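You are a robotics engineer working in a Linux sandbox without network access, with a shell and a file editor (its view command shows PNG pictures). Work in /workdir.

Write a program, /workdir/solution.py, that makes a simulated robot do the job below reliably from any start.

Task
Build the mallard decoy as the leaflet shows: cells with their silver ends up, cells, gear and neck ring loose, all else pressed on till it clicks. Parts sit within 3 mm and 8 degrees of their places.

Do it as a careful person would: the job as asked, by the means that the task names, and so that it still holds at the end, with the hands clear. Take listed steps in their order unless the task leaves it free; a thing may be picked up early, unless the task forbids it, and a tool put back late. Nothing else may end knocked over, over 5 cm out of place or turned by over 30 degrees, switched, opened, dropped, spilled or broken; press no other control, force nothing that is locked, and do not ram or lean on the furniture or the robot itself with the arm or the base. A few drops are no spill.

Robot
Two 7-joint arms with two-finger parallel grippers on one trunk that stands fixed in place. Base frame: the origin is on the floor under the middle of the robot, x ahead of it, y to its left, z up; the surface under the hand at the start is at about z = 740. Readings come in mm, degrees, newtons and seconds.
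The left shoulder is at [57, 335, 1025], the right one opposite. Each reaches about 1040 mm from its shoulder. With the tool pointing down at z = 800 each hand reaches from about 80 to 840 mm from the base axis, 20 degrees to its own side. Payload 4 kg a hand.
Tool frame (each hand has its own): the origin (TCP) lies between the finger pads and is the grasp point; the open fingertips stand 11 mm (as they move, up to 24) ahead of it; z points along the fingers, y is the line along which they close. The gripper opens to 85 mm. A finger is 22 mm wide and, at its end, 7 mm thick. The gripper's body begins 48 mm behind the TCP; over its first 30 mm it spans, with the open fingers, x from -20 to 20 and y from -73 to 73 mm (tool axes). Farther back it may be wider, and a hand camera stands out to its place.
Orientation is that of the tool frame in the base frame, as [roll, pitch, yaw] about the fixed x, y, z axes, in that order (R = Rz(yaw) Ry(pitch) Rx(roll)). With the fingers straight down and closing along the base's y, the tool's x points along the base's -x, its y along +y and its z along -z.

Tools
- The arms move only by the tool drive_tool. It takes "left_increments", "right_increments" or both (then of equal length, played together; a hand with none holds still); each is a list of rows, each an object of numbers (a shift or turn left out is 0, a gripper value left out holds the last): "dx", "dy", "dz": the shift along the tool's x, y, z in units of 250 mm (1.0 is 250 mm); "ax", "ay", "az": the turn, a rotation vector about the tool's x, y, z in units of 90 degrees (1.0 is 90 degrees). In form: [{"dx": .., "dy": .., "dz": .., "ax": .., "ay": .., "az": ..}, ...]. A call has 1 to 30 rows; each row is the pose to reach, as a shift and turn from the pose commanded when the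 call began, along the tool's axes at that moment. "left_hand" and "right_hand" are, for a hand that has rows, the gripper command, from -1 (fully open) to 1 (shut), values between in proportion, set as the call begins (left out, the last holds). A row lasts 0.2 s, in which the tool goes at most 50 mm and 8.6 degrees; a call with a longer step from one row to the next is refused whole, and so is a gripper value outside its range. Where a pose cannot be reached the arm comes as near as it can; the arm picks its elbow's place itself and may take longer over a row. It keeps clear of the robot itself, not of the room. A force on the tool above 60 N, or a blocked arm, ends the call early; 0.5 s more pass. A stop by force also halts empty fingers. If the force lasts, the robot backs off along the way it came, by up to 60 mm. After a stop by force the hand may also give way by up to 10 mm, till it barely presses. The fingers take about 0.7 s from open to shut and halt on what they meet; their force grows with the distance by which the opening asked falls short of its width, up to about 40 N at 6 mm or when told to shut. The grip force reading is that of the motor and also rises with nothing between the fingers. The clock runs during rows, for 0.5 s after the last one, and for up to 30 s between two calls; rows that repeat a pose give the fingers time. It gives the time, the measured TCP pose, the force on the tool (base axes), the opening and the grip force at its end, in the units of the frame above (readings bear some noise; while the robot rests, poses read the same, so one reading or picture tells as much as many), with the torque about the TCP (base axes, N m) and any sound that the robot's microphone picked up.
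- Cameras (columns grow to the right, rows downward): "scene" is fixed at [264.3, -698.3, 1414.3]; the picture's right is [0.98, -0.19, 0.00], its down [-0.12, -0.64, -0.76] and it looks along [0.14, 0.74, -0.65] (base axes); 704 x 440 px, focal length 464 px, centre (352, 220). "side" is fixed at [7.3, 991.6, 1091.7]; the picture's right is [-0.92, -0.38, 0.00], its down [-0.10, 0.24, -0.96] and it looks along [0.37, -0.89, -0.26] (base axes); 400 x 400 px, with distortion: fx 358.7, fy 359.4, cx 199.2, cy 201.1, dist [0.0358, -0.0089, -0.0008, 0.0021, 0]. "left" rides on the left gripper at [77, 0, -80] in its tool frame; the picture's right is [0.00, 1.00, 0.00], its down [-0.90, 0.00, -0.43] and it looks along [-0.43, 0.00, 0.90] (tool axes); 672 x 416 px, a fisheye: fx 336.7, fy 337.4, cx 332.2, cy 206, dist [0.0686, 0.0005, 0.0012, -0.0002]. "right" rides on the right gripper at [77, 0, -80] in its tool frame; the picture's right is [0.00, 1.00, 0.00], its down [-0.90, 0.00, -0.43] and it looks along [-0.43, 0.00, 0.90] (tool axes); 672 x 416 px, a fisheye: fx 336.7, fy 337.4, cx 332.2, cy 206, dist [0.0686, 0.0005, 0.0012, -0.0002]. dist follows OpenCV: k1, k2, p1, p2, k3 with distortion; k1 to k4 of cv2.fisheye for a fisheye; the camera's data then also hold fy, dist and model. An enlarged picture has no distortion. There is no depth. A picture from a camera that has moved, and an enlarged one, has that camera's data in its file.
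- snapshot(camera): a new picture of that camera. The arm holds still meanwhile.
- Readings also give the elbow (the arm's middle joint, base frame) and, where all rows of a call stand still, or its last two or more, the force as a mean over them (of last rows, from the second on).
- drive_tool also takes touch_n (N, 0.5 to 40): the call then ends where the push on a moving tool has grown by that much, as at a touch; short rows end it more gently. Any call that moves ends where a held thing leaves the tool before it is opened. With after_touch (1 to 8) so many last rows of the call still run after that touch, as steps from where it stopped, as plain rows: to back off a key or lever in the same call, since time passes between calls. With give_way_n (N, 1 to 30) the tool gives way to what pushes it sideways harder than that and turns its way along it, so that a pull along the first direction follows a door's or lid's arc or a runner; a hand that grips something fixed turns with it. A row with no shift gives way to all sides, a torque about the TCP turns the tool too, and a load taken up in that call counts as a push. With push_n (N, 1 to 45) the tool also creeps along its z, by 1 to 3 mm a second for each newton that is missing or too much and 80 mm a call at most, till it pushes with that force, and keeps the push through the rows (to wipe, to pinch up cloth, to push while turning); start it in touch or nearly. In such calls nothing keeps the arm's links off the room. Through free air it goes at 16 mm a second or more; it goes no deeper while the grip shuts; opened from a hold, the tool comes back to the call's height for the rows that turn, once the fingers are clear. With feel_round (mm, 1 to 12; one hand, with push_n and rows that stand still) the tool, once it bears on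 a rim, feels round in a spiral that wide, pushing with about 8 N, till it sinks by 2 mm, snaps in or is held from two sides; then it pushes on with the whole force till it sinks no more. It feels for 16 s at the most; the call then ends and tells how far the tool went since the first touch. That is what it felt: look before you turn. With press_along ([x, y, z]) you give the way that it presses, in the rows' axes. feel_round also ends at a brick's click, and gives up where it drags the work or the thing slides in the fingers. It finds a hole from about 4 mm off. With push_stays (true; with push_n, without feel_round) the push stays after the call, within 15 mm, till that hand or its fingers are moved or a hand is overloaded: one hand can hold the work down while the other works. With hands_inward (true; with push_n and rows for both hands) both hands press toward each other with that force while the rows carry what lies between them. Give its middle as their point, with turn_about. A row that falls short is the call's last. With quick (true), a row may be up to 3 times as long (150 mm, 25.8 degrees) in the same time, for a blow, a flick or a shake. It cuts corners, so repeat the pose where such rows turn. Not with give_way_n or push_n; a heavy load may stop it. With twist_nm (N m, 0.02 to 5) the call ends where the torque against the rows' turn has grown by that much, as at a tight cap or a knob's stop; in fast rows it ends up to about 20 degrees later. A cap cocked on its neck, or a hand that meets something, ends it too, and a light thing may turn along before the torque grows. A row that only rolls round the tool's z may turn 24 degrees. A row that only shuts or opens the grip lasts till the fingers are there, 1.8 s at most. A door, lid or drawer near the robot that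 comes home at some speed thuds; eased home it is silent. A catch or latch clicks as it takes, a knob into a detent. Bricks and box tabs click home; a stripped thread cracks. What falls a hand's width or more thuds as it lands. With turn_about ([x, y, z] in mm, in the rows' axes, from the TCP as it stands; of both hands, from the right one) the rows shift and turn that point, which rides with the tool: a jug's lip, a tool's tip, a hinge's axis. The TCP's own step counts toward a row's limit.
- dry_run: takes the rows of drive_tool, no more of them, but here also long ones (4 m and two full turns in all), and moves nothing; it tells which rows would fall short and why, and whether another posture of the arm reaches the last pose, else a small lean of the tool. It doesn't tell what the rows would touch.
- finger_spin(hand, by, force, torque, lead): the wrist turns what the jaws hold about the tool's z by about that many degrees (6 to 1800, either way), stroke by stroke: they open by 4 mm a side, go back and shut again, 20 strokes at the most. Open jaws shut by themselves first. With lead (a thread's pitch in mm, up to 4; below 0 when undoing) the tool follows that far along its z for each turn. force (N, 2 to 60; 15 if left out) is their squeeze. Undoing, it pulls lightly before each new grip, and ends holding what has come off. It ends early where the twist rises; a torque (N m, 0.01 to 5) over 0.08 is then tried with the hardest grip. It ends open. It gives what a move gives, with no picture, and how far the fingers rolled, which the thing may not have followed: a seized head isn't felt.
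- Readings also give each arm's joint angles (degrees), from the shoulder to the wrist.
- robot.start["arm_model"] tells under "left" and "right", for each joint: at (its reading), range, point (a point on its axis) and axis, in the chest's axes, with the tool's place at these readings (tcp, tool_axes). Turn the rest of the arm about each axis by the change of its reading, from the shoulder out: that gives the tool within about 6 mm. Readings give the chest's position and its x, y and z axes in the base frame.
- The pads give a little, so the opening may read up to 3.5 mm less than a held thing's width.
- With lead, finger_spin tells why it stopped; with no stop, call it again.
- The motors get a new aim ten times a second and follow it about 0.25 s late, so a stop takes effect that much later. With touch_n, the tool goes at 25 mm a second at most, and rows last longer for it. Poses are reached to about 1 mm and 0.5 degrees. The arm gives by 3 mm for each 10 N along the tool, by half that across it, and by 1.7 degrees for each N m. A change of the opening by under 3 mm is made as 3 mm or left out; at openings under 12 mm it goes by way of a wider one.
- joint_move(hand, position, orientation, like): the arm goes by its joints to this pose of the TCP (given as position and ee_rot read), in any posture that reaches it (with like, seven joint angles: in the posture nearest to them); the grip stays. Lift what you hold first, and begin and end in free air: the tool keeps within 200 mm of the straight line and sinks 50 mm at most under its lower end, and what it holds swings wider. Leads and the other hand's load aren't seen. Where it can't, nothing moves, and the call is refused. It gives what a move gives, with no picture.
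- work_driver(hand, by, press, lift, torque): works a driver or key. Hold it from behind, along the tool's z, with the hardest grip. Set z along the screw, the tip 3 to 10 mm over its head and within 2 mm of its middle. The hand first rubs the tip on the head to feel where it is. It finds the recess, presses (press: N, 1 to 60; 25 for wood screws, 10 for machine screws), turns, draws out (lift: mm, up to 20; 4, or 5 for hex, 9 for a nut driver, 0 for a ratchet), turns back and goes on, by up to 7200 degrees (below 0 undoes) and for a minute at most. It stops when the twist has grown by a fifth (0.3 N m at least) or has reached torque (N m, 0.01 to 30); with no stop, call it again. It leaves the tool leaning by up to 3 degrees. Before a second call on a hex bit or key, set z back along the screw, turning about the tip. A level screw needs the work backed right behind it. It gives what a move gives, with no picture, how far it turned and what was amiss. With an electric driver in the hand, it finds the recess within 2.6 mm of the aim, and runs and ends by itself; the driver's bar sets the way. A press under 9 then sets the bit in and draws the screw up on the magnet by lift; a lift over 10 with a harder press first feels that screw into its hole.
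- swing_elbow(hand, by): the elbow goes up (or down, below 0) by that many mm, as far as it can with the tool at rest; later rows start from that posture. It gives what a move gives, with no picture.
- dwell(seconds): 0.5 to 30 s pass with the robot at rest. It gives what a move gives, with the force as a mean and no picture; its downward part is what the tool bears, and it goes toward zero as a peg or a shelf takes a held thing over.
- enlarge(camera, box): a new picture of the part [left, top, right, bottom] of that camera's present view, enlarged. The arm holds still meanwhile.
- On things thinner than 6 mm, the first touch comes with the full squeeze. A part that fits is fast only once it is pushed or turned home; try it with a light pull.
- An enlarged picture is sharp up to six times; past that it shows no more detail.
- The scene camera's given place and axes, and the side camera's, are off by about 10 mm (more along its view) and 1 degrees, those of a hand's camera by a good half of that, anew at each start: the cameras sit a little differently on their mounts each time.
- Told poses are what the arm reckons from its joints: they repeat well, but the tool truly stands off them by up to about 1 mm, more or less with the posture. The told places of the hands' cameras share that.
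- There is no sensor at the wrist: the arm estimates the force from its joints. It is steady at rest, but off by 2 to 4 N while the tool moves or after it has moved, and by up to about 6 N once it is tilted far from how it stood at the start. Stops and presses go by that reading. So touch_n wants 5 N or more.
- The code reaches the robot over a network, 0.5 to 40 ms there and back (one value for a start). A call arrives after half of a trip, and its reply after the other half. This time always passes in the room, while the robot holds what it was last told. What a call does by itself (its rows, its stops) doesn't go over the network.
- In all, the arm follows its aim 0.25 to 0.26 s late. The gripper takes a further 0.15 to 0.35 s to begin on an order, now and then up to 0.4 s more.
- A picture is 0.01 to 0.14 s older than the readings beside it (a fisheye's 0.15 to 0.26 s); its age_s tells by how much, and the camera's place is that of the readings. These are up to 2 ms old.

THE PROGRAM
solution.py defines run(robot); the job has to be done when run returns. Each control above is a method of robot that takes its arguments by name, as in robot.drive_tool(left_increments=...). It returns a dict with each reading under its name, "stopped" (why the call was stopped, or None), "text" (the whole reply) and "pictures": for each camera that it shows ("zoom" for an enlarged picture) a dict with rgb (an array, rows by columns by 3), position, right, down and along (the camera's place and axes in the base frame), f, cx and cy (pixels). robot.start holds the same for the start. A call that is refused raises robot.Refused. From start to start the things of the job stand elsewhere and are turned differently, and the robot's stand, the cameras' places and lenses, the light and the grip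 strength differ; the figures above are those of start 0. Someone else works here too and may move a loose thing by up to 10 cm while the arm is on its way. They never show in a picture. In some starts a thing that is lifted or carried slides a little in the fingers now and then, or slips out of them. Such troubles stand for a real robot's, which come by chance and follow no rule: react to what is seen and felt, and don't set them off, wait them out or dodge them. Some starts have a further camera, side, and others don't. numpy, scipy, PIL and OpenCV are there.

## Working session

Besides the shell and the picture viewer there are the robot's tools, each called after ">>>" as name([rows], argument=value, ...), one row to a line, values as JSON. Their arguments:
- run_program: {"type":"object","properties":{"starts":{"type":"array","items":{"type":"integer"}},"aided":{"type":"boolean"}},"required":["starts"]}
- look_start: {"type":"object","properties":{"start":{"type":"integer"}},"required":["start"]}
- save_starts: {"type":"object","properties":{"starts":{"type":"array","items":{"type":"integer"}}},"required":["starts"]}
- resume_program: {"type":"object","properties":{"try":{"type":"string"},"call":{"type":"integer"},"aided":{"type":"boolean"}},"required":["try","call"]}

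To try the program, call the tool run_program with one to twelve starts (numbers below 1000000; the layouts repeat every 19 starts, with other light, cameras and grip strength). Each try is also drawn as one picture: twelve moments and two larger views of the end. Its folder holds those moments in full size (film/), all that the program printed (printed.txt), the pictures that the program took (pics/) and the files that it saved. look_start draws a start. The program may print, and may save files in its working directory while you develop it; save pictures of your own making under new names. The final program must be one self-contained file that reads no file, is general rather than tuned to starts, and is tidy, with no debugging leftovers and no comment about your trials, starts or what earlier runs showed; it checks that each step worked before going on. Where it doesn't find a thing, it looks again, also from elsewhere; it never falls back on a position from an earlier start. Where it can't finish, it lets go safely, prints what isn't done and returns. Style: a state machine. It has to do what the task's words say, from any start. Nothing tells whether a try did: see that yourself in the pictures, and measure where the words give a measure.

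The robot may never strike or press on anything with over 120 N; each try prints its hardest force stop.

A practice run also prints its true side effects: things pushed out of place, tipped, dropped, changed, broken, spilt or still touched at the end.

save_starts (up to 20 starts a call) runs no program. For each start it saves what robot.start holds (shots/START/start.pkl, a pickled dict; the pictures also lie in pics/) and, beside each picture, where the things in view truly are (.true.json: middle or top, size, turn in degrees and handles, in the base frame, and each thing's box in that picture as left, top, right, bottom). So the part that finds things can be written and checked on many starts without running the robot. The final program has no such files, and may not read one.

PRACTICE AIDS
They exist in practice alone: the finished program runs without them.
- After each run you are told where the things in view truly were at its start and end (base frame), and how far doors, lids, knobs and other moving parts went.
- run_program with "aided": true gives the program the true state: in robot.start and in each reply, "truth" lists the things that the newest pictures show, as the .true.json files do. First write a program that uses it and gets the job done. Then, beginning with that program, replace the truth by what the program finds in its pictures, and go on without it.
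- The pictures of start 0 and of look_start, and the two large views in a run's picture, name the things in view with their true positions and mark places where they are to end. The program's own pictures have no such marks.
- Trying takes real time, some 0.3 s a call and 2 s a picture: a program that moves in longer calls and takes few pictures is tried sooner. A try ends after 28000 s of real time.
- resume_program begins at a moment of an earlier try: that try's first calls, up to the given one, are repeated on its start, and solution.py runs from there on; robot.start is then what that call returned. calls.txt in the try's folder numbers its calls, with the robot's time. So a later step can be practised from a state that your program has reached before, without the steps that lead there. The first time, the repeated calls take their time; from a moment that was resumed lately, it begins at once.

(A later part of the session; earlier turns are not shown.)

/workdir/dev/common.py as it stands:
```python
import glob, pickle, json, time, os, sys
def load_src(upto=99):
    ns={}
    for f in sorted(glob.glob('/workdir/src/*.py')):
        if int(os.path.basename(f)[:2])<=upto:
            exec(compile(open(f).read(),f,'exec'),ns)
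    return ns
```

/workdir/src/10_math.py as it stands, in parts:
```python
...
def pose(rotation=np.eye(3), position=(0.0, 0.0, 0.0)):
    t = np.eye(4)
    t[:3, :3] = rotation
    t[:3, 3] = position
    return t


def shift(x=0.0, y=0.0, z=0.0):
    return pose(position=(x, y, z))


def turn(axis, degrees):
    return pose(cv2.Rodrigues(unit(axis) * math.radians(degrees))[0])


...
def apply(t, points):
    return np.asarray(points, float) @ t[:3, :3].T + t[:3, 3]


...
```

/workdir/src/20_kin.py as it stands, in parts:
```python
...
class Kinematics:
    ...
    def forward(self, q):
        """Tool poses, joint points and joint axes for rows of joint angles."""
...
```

View /workdir/view/m1.png

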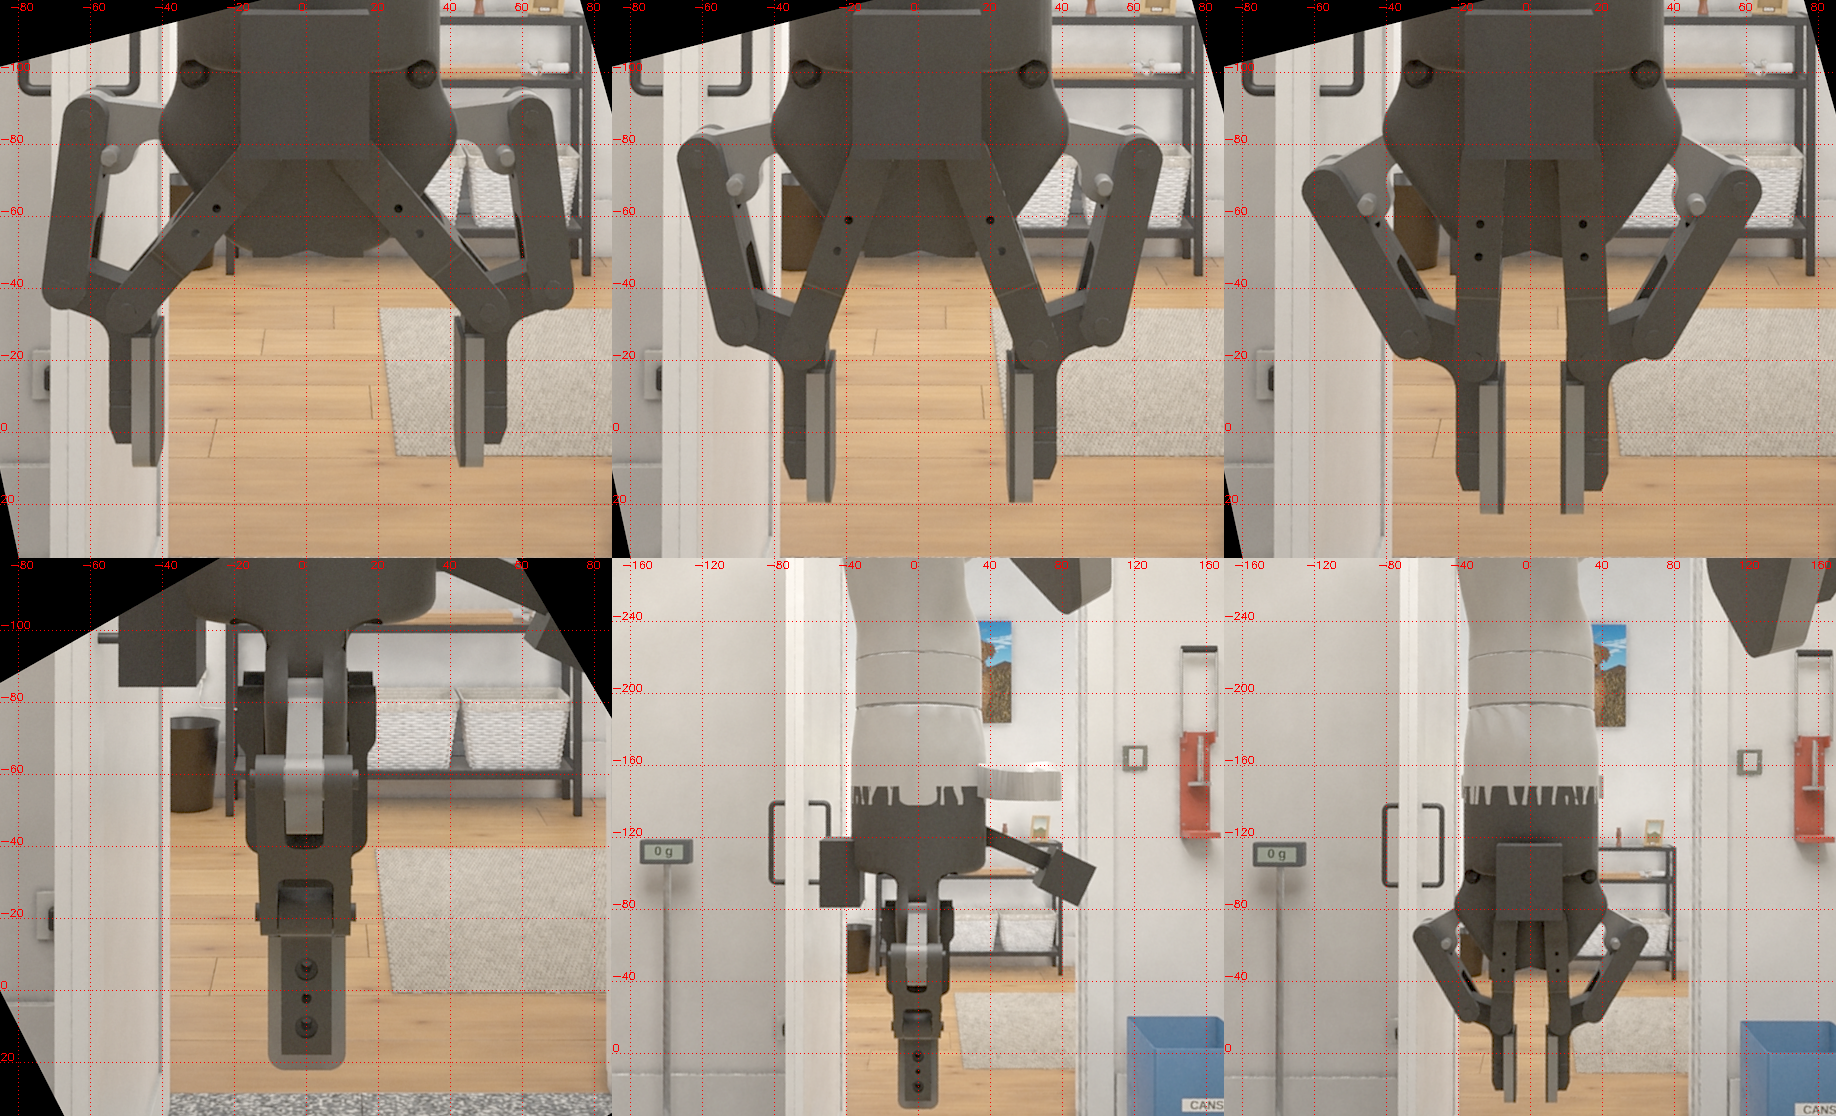

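```bash
cd /workdir
cat > dev/t3.py <<'E'
from vis import *
d=pickle.load(open('shots/3/start.pkl','rb')); k=Kinematics(d['arm_model']['left'],pose(np.array(d['chest axes']).T,d['chest position']))
print(k.limits.T,k.shoulder,k.upper,k.lower,k.hand_length); print(d.keys())
q=np.array([[91.8,52.1,-1.1,134.5,31.5,56.3,51.4],[56.7,45.31,-1.51,131.07,9.68,56.61,-3.68],[65.3,25.8,-6.2,123.6,24.4,52.6,114.9],[103.37,33.83,0.08,132.69,55.75,54.06,98.35]])
T,P,A=k.forward(q)
for i in range(4): print('tcp',T[i,:3,3],'z',T[i,:3,2],'elbow',P[i,3],'wrist',P[i,5])
for s in range(19):
    th={}
    for f in glob.glob(f'shots/{s}/pics/*.true.json'):
        for t in json.load(open(f))['things']: th[t['name']]=t
    h=th['decoy hull']; H=shift(*h['centre'][:2],0)@turn(Z,h['yaw']); l=th.get('leaflet'); b=th.get('drilled block')
    tips=apply(H,[[-22,216,0],[-22,-216,0],[-180,0,0],[173,0,0]]); neck=apply(H,[109,0,0])
    print(s,h['centre'][:2],h['yaw'],'maxx %.0f'%tips[:,0].max(),tips[tips[:,0].argmax(),1].round(),'neck',neck[:2].round(),'leaf',l and (l['centre'][:2],l['yaw'],l['size']),b and b['centre'][:2], 'head',th['green drake head']['centre'][:2],[n for n in th if 'tin' in n or 'paint' in n])
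E
python dev/t3.py
```

```text
[[-175. -126. -175.    2. -175. -117. -175.]
 [ 175.  126.  175.  145.  175.  117.  175.]] [  60.07  330.12 1024.9 ] 420.7524850799459 314.35111054576737 309.5000204387293
dict_keys(['stopped', 'text', 'clock', 'left_position', 'left_ee_rot', 'left_contact_force', 'left_torque', 'left_gripper_width', 'left_grip_force', 'left_joint angles', 'left_elbow', 'right_position', 'right_ee_rot', 'right_contact_force', 'right_torque', 'right_gripper_width', 'right_grip_force', 'right_joint angles', 'right_elbow', 'chest position', 'chest axes', 'pictures', 'arm_model'])
tcp [187.68 266.76 823.98] z [ 0.46  0.75 -0.48] elbow [  55.11   -1.81 1283.54] wrist [ 45.4   34.79 971.41]
tcp [132.68 286.9  820.54] z [-0.31  0.73 -0.6 ] elbow [ 228.78   83.23 1320.99] wrist [ 228.92   59.77 1007.45]
tcp [227.61 128.62 853.92] z [ 0.17  0.39 -0.91] elbow [ 141.28  166.64 1404.06] wrist [ 175.75    8.59 1134.44]
tcp [211.71  75.96 859.31] z [ 0.72  0.14 -0.68] elbow [  11.2   100.99 1374.47] wrist [ -11.73   31.23 1068.74]
0 [456.0, 99.0] -98.0 maxx 673 91.0 neck [441.  -9.] leaf None [285.0, 390.0] head [373.0, -125.0] []
1 [350.0, -63.0] -42.0 maxx 479 -179.0 neck [ 431. -136.] leaf ([782.0, -26.0], -91.0, [420.0, 193.0, 265.0]) None head [601.0, -156.0] []
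2 [619.0, -184.0] 179.0 maxx 799 -187.0 neck [ 510. -182.] leaf None [435.0, 190.0] head [456.0, -394.0] []
3 [480.0, -31.0] -90.0 maxx 696 -9.0 neck [ 480. -140.] leaf None [335.0, 240.0] head [481.0, -424.0] []
4 [563.0, 171.0] -3.0 maxx 736 162.0 neck [672. 165.] leaf None [385.0, 390.0] head [418.0, -326.0] []
5 [590.0, 77.0] 136.0 maxx 756 217.0 neck [512. 153.] leaf None [385.0, 290.0] head [620.0, -149.0] []
6 [722.0, -16.0] -86.0 maxx 936 21.0 neck [ 730. -125.] leaf None [485.0, 240.0] head [683.0, -514.0] []
7 [526.0, 39.0] 89.0 maxx 742 13.0 neck [528. 148.] leaf None [335.0, 290.0] head [347.0, -77.0] []
8 [484.0, -56.0] 179.0 maxx 664 -59.0 neck [375. -54.] leaf None [285.0, 190.0] head [271.0, -302.0] []
9 [543.0, -123.0] -152.0 maxx 702 -38.0 neck [ 447. -174.] leaf None [335.0, 190.0] head [316.0, -199.0] []
10 [490.0, -133.0] 177.0 maxx 670 -142.0 neck [ 381. -127.] leaf ([763.0, -85.0], -89.0, [420.0, 193.0, 265.0]) None head [229.0, -438.0] []
11 [564.0, 41.0] -89.0 maxx 780 67.0 neck [566. -68.] leaf None [385.0, 390.0] head [384.0, -215.0] []
12 [387.0, 103.0] 106.0 maxx 601 141.0 neck [357. 208.] leaf None [285.0, 390.0] head [251.0, -202.0] []
13 [632.0, 72.0] 91.0 maxx 848 54.0 neck [630. 181.] leaf None [435.0, 290.0] head [498.0, -179.0] []
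14 [447.0, 117.0] 174.0 maxx 626 98.0 neck [339. 128.] leaf None [285.0, 390.0] head [264.0, -61.0] []
15 [592.0, -10.0] -13.0 maxx 761 -49.0 neck [698. -35.] leaf None [385.0, 340.0] head [381.0, -323.0] []
16 [389.0, -155.0] -23.0 maxx 548 -223.0 neck [ 489. -198.] leaf ([765.0, -106.0], -91.0, [420.0, 193.0, 265.0]) None head [324.0, -407.0] []
17 [535.0, -37.0] -117.0 maxx 737 -115.0 neck [ 486. -134.] leaf None [335.0, 240.0] head [316.0, -423.0] []
18 [553.0, 110.0] 77.0 maxx 759 40.0 neck [578. 216.] leaf None [385.0, 390.0] head [400.0, -265.0] []
```

```bash
cd /workdir; ls; ls src dev runs; wc -l src/*.py dev/*.py
```

```text
dev
pics
runs
shots
solution.py
src
start0
view
dev:
bp.py
bundle.py
common.py
exp1.py
exp2.py
exp3.py
exp4.py
exp_lib.py
fit2_back.pkl
fit2_cell.pkl
fit2_gear.pkl
fit2_head.pkl
fit2_left.pkl
fit2_lid.pkl
fit2_motor.pkl
fit2_receiver.pkl
fit2_ring.pkl
fit2_tail.pkl
fit_back.pkl
fit_cell.pkl
fit_gear.pkl
fit_head.pkl
fit_hull.py
fit_hull2.py
fit_left.pkl
fit_lid.pkl
fit_motor.pkl
fit_parts.py
fit_parts2.py
fit_receiver.pkl
fit_ring.pkl
fit_tail.pkl
fk0.py
hand_ortho.py
hull.pkl
hull2.pkl
layouts.py
lib0.py
m2.py
mont.py
mr.pkl
mr2.pkl
ortho.py
t1.py
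t2.py
t3.py
t_kin.py
t_mount.py
t_mount2.py
vis.py

runs:
002_start1
003_start1
004_start3
005_start3
006_start3
007_start3
008_start3
009_start3

src:
10_math.py
20_kin.py
30_shapes.py
40_vision.py
   79 src/10_math.py
  101 src/20_kin.py
  101 src/30_shapes.py
  174 src/40_vision.py
   20 dev/bp.py
   43 dev/bundle.py
    7 dev/common.py
   34 dev/exp1.py
   30 dev/exp2.py
   35 dev/exp3.py
   28 dev/exp4.py
   53 dev/exp_lib.py
   21 dev/fit_hull.py
   10 dev/fit_hull2.py
   77 dev/fit_parts.py
   32 dev/fit_parts2.py
   23 dev/fk0.py
   15 dev/hand_ortho.py
    8 dev/layouts.py
   57 dev/lib0.py
    9 dev/m2.py
   12 dev/mont.py
   23 dev/ortho.py
    9 dev/t1.py
    5 dev/t2.py
   13 dev/t3.py
   16 dev/t_kin.py
   10 dev/t_mount.py
   13 dev/t_mount2.py
   24 dev/vis.py
 1082 total
```

```bash
cd /workdir; cat src/10_math.py src/20_kin.py src/30_shapes.py
```

```text
import math

import cv2
import numpy as np
from scipy import ndimage
from scipy.spatial import ConvexHull
from scipy.spatial.transform import Rotation

# ----------------------------------------------------------------------------
# Rigid transforms (mm, degrees)
# ----------------------------------------------------------------------------

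X, Y, Z = np.eye(3)
HANDS = ("left", "right")
TABLE_Z = 740.0


def unit(v):
    v = np.asarray(v, float)
    return v / np.maximum(np.linalg.norm(v, axis=-1, keepdims=True), 1e-12)


def pose(rotation=np.eye(3), position=(0.0, 0.0, 0.0)):
    t = np.eye(4)
    t[:3, :3] = rotation
    t[:3, 3] = position
    return t


def shift(x=0.0, y=0.0, z=0.0):
    return pose(position=(x, y, z))


def turn(axis, degrees):
    return pose(cv2.Rodrigues(unit(axis) * math.radians(degrees))[0])


def frame(y_axis, z_axis, position=(0.0, 0.0, 0.0)):
    """The frame with this z axis whose y axis is as near to y_axis as can be."""
    z_axis = unit(z_axis)
    x_axis = unit(np.cross(y_axis, z_axis))
    return pose(np.column_stack([x_axis, np.cross(z_axis, x_axis), z_axis]), position)


def inverse(t):
    return pose(t[:3, :3].T, -t[:3, :3].T @ t[:3, 3])


def apply(t, points):
    return np.asarray(points, float) @ t[:3, :3].T + t[:3, 3]


def to_step(t):
    """A transform as six numbers: its shift and its rotation vector in degrees."""
    return np.r_[t[:3, 3], Rotation.from_matrix(t[:3, :3]).as_rotvec(degrees=True)]


def from_step(step):
    return pose(cv2.Rodrigues(np.radians(np.asarray(step[3:], float)))[0], step[:3])


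def gap(a, b):
    """The distance and the angle between two poses."""
    step = to_step(inverse(a) @ b)
    return np.linalg.norm(step[:3]), np.linalg.norm(step[3:])


def angle_between(a, b):
    return math.degrees(math.acos(np.clip(unit(a) @ unit(b), -1.0, 1.0)))


def heading(v):
    return math.degrees(math.atan2(v[1], v[0]))


def wrap(degrees):
    return (degrees + 180.0) % 360.0 - 180.0


# ----------------------------------------------------------------------------
# Kinematics of one arm (shoulder - elbow - wrist), for many postures at once
# ----------------------------------------------------------------------------


def rotations(axis, radians):
    k = np.cross(np.eye(3), axis)
    radians = np.asarray(radians)[..., None, None]
    return np.eye(3) + np.sin(radians) * k + (1.0 - np.cos(radians)) * (k @ k)


class Kinematics:
    SWIVELS = (0, -20, 20, -40, 40, -60, 60)
    MARGIN = np.array([10.0, 10.0, 10.0, 6.0, 10.0, 7.0, 8.0])
    MIN_ELBOW_BEND = 20.0

    def __init__(self, model, chest):
        self.limits = np.array(model["range"], float)
        self.axes = unit(model["axis"])
        self.points = apply(chest, model["point"])
        self.axes = self.axes @ chest[:3, :3].T
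        self.tool = chest @ pose(np.array(model["tool_axes"]).T, model["tcp"])
        tools, points, axes = self.forward(-np.array([model["at"]], float))
        u, _, vt = np.linalg.svd(tools[0, :3, :3])
        self.tool, self.points, self.axes = pose(u @ vt, tools[0, :3, 3]), points[0], axes[0]
        self.signs = np.sign([a[2 - i % 2] for i, a in enumerate(self.axes)])
        self.shoulder = np.r_[self.points[0, :2], self.points[1, 2]]
        self.upper = self.points[3, 2] - self.points[1, 2]
        self.lower = self.points[5, 2] - self.points[3, 2]
        self.hand_length = self.tool[2, 3] - self.points[5, 2]

    def forward(self, q):
        """Tool poses, joint points and joint axes for rows of joint angles."""
        rot = np.tile(np.eye(3), (len(q), 1, 1))
        pos = np.zeros((len(q), 3))
        points, axes = [], []
        for i, (point, axis) in enumerate(zip(self.points, self.axes)):
            points.append(rot @ point + pos)
            axes.append(rot @ axis)
            rot = rot @ rotations(axis, np.radians(q[:, i]))
            pos = points[-1] - rot @ point
        tools = np.tile(np.eye(4), (len(q), 1, 1))
        tools[:, :3, :3] = rot @ self.tool[:3, :3]
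        tools[:, :3, 3] = rot @ self.tool[:3, 3] + pos
        return tools, np.stack(points, 1), np.stack(axes, 1)

    def follow(self, q, targets, rounds=4):
        """The postures near q that reach the targets, and whether they do."""
        for i in range(rounds + 1):
            tools, points, axes = self.forward(q)
            miss = targets[:, :3, 3] - tools[:, :3, 3]
            twist = np.cross(tools[:, :3, :3], targets[:, :3, :3], axis=1).sum(2) / 2
            error = np.concatenate([miss, 300.0 * twist], 1)
            if i == rounds:
                break
            jac = np.concatenate([np.cross(axes, tools[:, None, :3, 3] - points), 300.0 * axes], 2)
            normal = jac.transpose(0, 2, 1) @ jac + 25.0 * np.eye(6)
            q = q + np.degrees(jac @ np.linalg.solve(normal, error[..., None]))[..., 0]
        return q, np.linalg.norm(error, axis=1) < 1.5

    def slack(self, q):
        """Degrees left to the nearest joint limit, less the safety margin."""
        room = np.minimum(q - self.limits[:, 0], self.limits[:, 1] - q) - self.MARGIN
        return np.minimum(room.min(-1), q[..., 3] - self.MIN_ELBOW_BEND)

    def solve(self, targets):
        """Postures [target, swivel, joint] with the elbow up, and their costs (inf: none)."""
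        targets = np.asarray(targets).reshape(-1, 4, 4)
        count = len(self.SWIVELS)
        goals = np.repeat(targets, count, 0)
        swivel = np.radians(np.tile(self.SWIVELS, len(targets)))[:, None]
        span = goals[:, :3, 3] - self.hand_length * goals[:, :3, 2] - self.shoulder
        reach = np.linalg.norm(span, axis=1, keepdims=True)
        line = span / reach
        lift = np.arccos(np.clip((self.upper ** 2 + reach ** 2 - self.lower ** 2)
                                 / (2 * self.upper * reach), -1.0, 0.999))
        side = unit(np.cross(Z, line))
        up = np.cross(line, side)
        upper = line * np.cos(lift) + np.sin(lift) * (up * np.cos(swivel) + side * np.sin(swivel))
        lower = unit(span - self.upper * upper)
        lean = np.where((upper[:, :2] * line[:, :2]).sum(1) < 0, -1.0, 1.0)
        a1 = np.arctan2(lean * upper[:, 1], lean * upper[:, 0])
        a2 = lean * np.arccos(np.clip(upper[:, 2], -1.0, 1.0))
        rot = rotations(Z, a1) @ rotations(Y, a2)
        local = np.einsum("nji,nj->ni", rot, lower)
        a3, a4 = np.arctan2(local[:, 1], local[:, 0]), np.arccos(np.clip(local[:, 2], -1.0, 1.0))
        rot = rot @ rotations(Z, a3) @ rotations(Y, a4)
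        wrist = rot.transpose(0, 2, 1) @ goals[:, :3, :3] @ self.tool[:3, :3].T
        bend = np.where(wrist[:, 0, 2] < -0.5 * np.abs(wrist[:, 1, 2]), -1.0, 1.0)
        a5 = np.arctan2(bend * wrist[:, 1, 2], bend * wrist[:, 0, 2])
        a6 = bend * np.arccos(np.clip(wrist[:, 2, 2], -1.0, 1.0))
        a7 = np.arctan2(bend * wrist[:, 2, 1], -bend * wrist[:, 2, 0])
        q = np.degrees(np.stack([a1, a2, a3, a4, a5, a6, a7], 1)) * self.signs
        q, reached = self.follow(q, goals)
        slack = self.slack(q)
        cost = (np.abs(np.degrees(swivel[:, 0])) / 40.0) ** 2 + (q[:, 2] / 110.0) ** 2
        cost += np.maximum(0.0, 15.0 - slack) / 10.0 + np.maximum(0.0, 20.0 - np.abs(q[:, 5])) / 8.0
        cost[~reached | (slack < 0.0)] = np.inf
        return q.reshape(-1, count, 7), cost.reshape(-1, count)


# ----------------------------------------------------------------------------
# Shapes: a body is a set of convex solids, with lines that show on their faces
# ----------------------------------------------------------------------------


def oval(a, b, z, at=(0.0, 0.0), sides=32, power=2.0):
    t = np.arange(sides) * 2 * np.pi / sides
    c, s = np.cos(t), np.sin(t)
    r = (np.abs(c) ** power + np.abs(s) ** power) ** (-1.0 / power)
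    return np.column_stack([at[0] + a * r * c, at[1] + b * r * s, np.full(sides, float(z))])


def circle(r, z, at=(0.0, 0.0)):
    return oval(r, r, z, at)


def oblong(a, b, z, at=(0.0, 0.0), corner=0.0):
    """A rectangle with half sides a and b."""
    t = np.radians(np.linspace(0.0, 90.0, 5) if corner else np.zeros(1))
    quarters = [(sx * (a - corner) + corner * np.cos(t + k * np.pi / 2),
                 sy * (b - corner) + corner * np.sin(t + k * np.pi / 2))
                for k, (sx, sy) in enumerate(((1, 1), (-1, 1), (-1, -1), (1, -1)))]
    x, y = np.concatenate(quarters, 1)
    return np.column_stack([at[0] + x, at[1] + y, np.full(len(x), float(z))])


def rod(r, low, high, at=(0.0, 0.0), top=0.0, bottom=0.0):
    """A cylinder with chamfers at its top and bottom."""
    rings = ((r - bottom, low), (r, low + bottom), (r, high - top), (r - top, high))
    return np.vstack([circle(radius, z, at) for radius, z in rings])


def peg(half, low, high, at, top):
    return np.vstack([oblong(half, half, low, at), oblong(half, half, high - top, at),
                      oblong(half - top, half - top, high, at)])


def brick(a, b, low, high, at=(0.0, 0.0), edge=0.0, corner=0.0):
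    """A box with half sides a and b and with rounded edges."""
    corner = max(corner, edge)
    rings = []
    for t in np.radians((0.0, 45.0, 90.0) if edge else (0.0,)):
        inset, rise = edge * (1 - math.cos(t)), edge * (1 - math.sin(t))
        rings += [oblong(a - inset, b - inset, z, at, corner - inset + 1e-9 * bool(corner))
                  for z in (low + rise, high - rise)]
    return np.vstack(rings)


def slab(corners, thickness, edge):
    """A plate on a convex outline in the x-y plane, with rounded edges."""
    ball = egg(edge, edge, edge, (0.0, 0.0, 0.0), sides=8)
    inner = [(x, y, z) for x, y in corners for z in (edge - thickness / 2, thickness / 2 - edge)]
    return (np.array(inner)[:, None] + ball).reshape(-1, 3)


def cog(teeth, root, tip, z):
    angles = (np.arange(teeth)[:, None] + [-0.27, -0.15, 0.15, 0.27]).ravel() * 2 * np.pi / teeth
    radii = np.tile([root, tip, tip, root], teeth)
    return np.column_stack([radii * np.cos(angles), radii * np.sin(angles), np.full(len(radii), z)])


def egg(a, b, c, centre, low=-90.0, high=90.0, sides=24, power=2.0):
    """An ellipsoid between two latitudes."""
    latitudes = np.radians(np.linspace(low, high, sides // 2 + 1))
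    return np.vstack([oval(a * math.cos(t), b * math.cos(t), c * math.sin(t), sides=sides, power=power)
                      for t in latitudes]) + centre


class Body:
    """The outlines of solids and the closed lines are traced in pictures; bulk only fills space."""

    def __init__(self, solids, lines=(), bulk=()):
        pieces = [np.asarray(p, float) for p in (*solids, *lines)]
        self.vertices = np.vstack(pieces) if pieces else np.zeros((0, 3))
        ends = np.cumsum([len(p) for p in pieces], dtype=int)
        loops = [np.arange(end - len(p), end) for p, end in zip(pieces, ends)]
        self.outlines, self.lines = loops[:len(solids)], loops[len(solids):]
        self.solids = [np.asarray(p, float) for p in (*solids, *bulk)]
        planes = [np.unique(ConvexHull(p).equations.round(5), axis=0) for p in self.solids]
        self.planes = np.vstack(planes).astype(np.float32)
        self.first_planes = np.cumsum([0] + [len(p) for p in planes[:-1]])
        self.points = np.vstack(self.solids)
        self.centre = (self.points.min(0) + self.points.max(0)) / 2
        self.radius = np.linalg.norm(self.points - self.centre, axis=1).max()

    def hides(self, eye, points, margin=-0.12):
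        """Whether the body lies between the eye and each point (all in the body's frame)."""
        height = (self.planes[:, :3] @ eye + self.planes[:, 3] - margin).astype(np.float32)
        slope = (points - eye).astype(np.float32) @ self.planes[:, :3].T
        slope[slope == 0] = 1e-9
        crossing = -height / slope
        enter = np.maximum.reduceat(np.where(slope < 0, crossing, 0.0), self.first_planes, 1)
        leave = np.minimum.reduceat(np.where(slope > 0, crossing, 1.0), self.first_planes, 1)
        return (np.maximum(enter, 0.0) < np.minimum(leave, 1.0)).any(1)

    def distance(self, points):
        """A lower bound of each point's distance from the body, below 0 inside it."""
        heights = points.astype(np.float32) @ self.planes[:, :3].T + self.planes[:, 3]
        return np.maximum.reduceat(heights, self.first_planes, 1).min(1)
```

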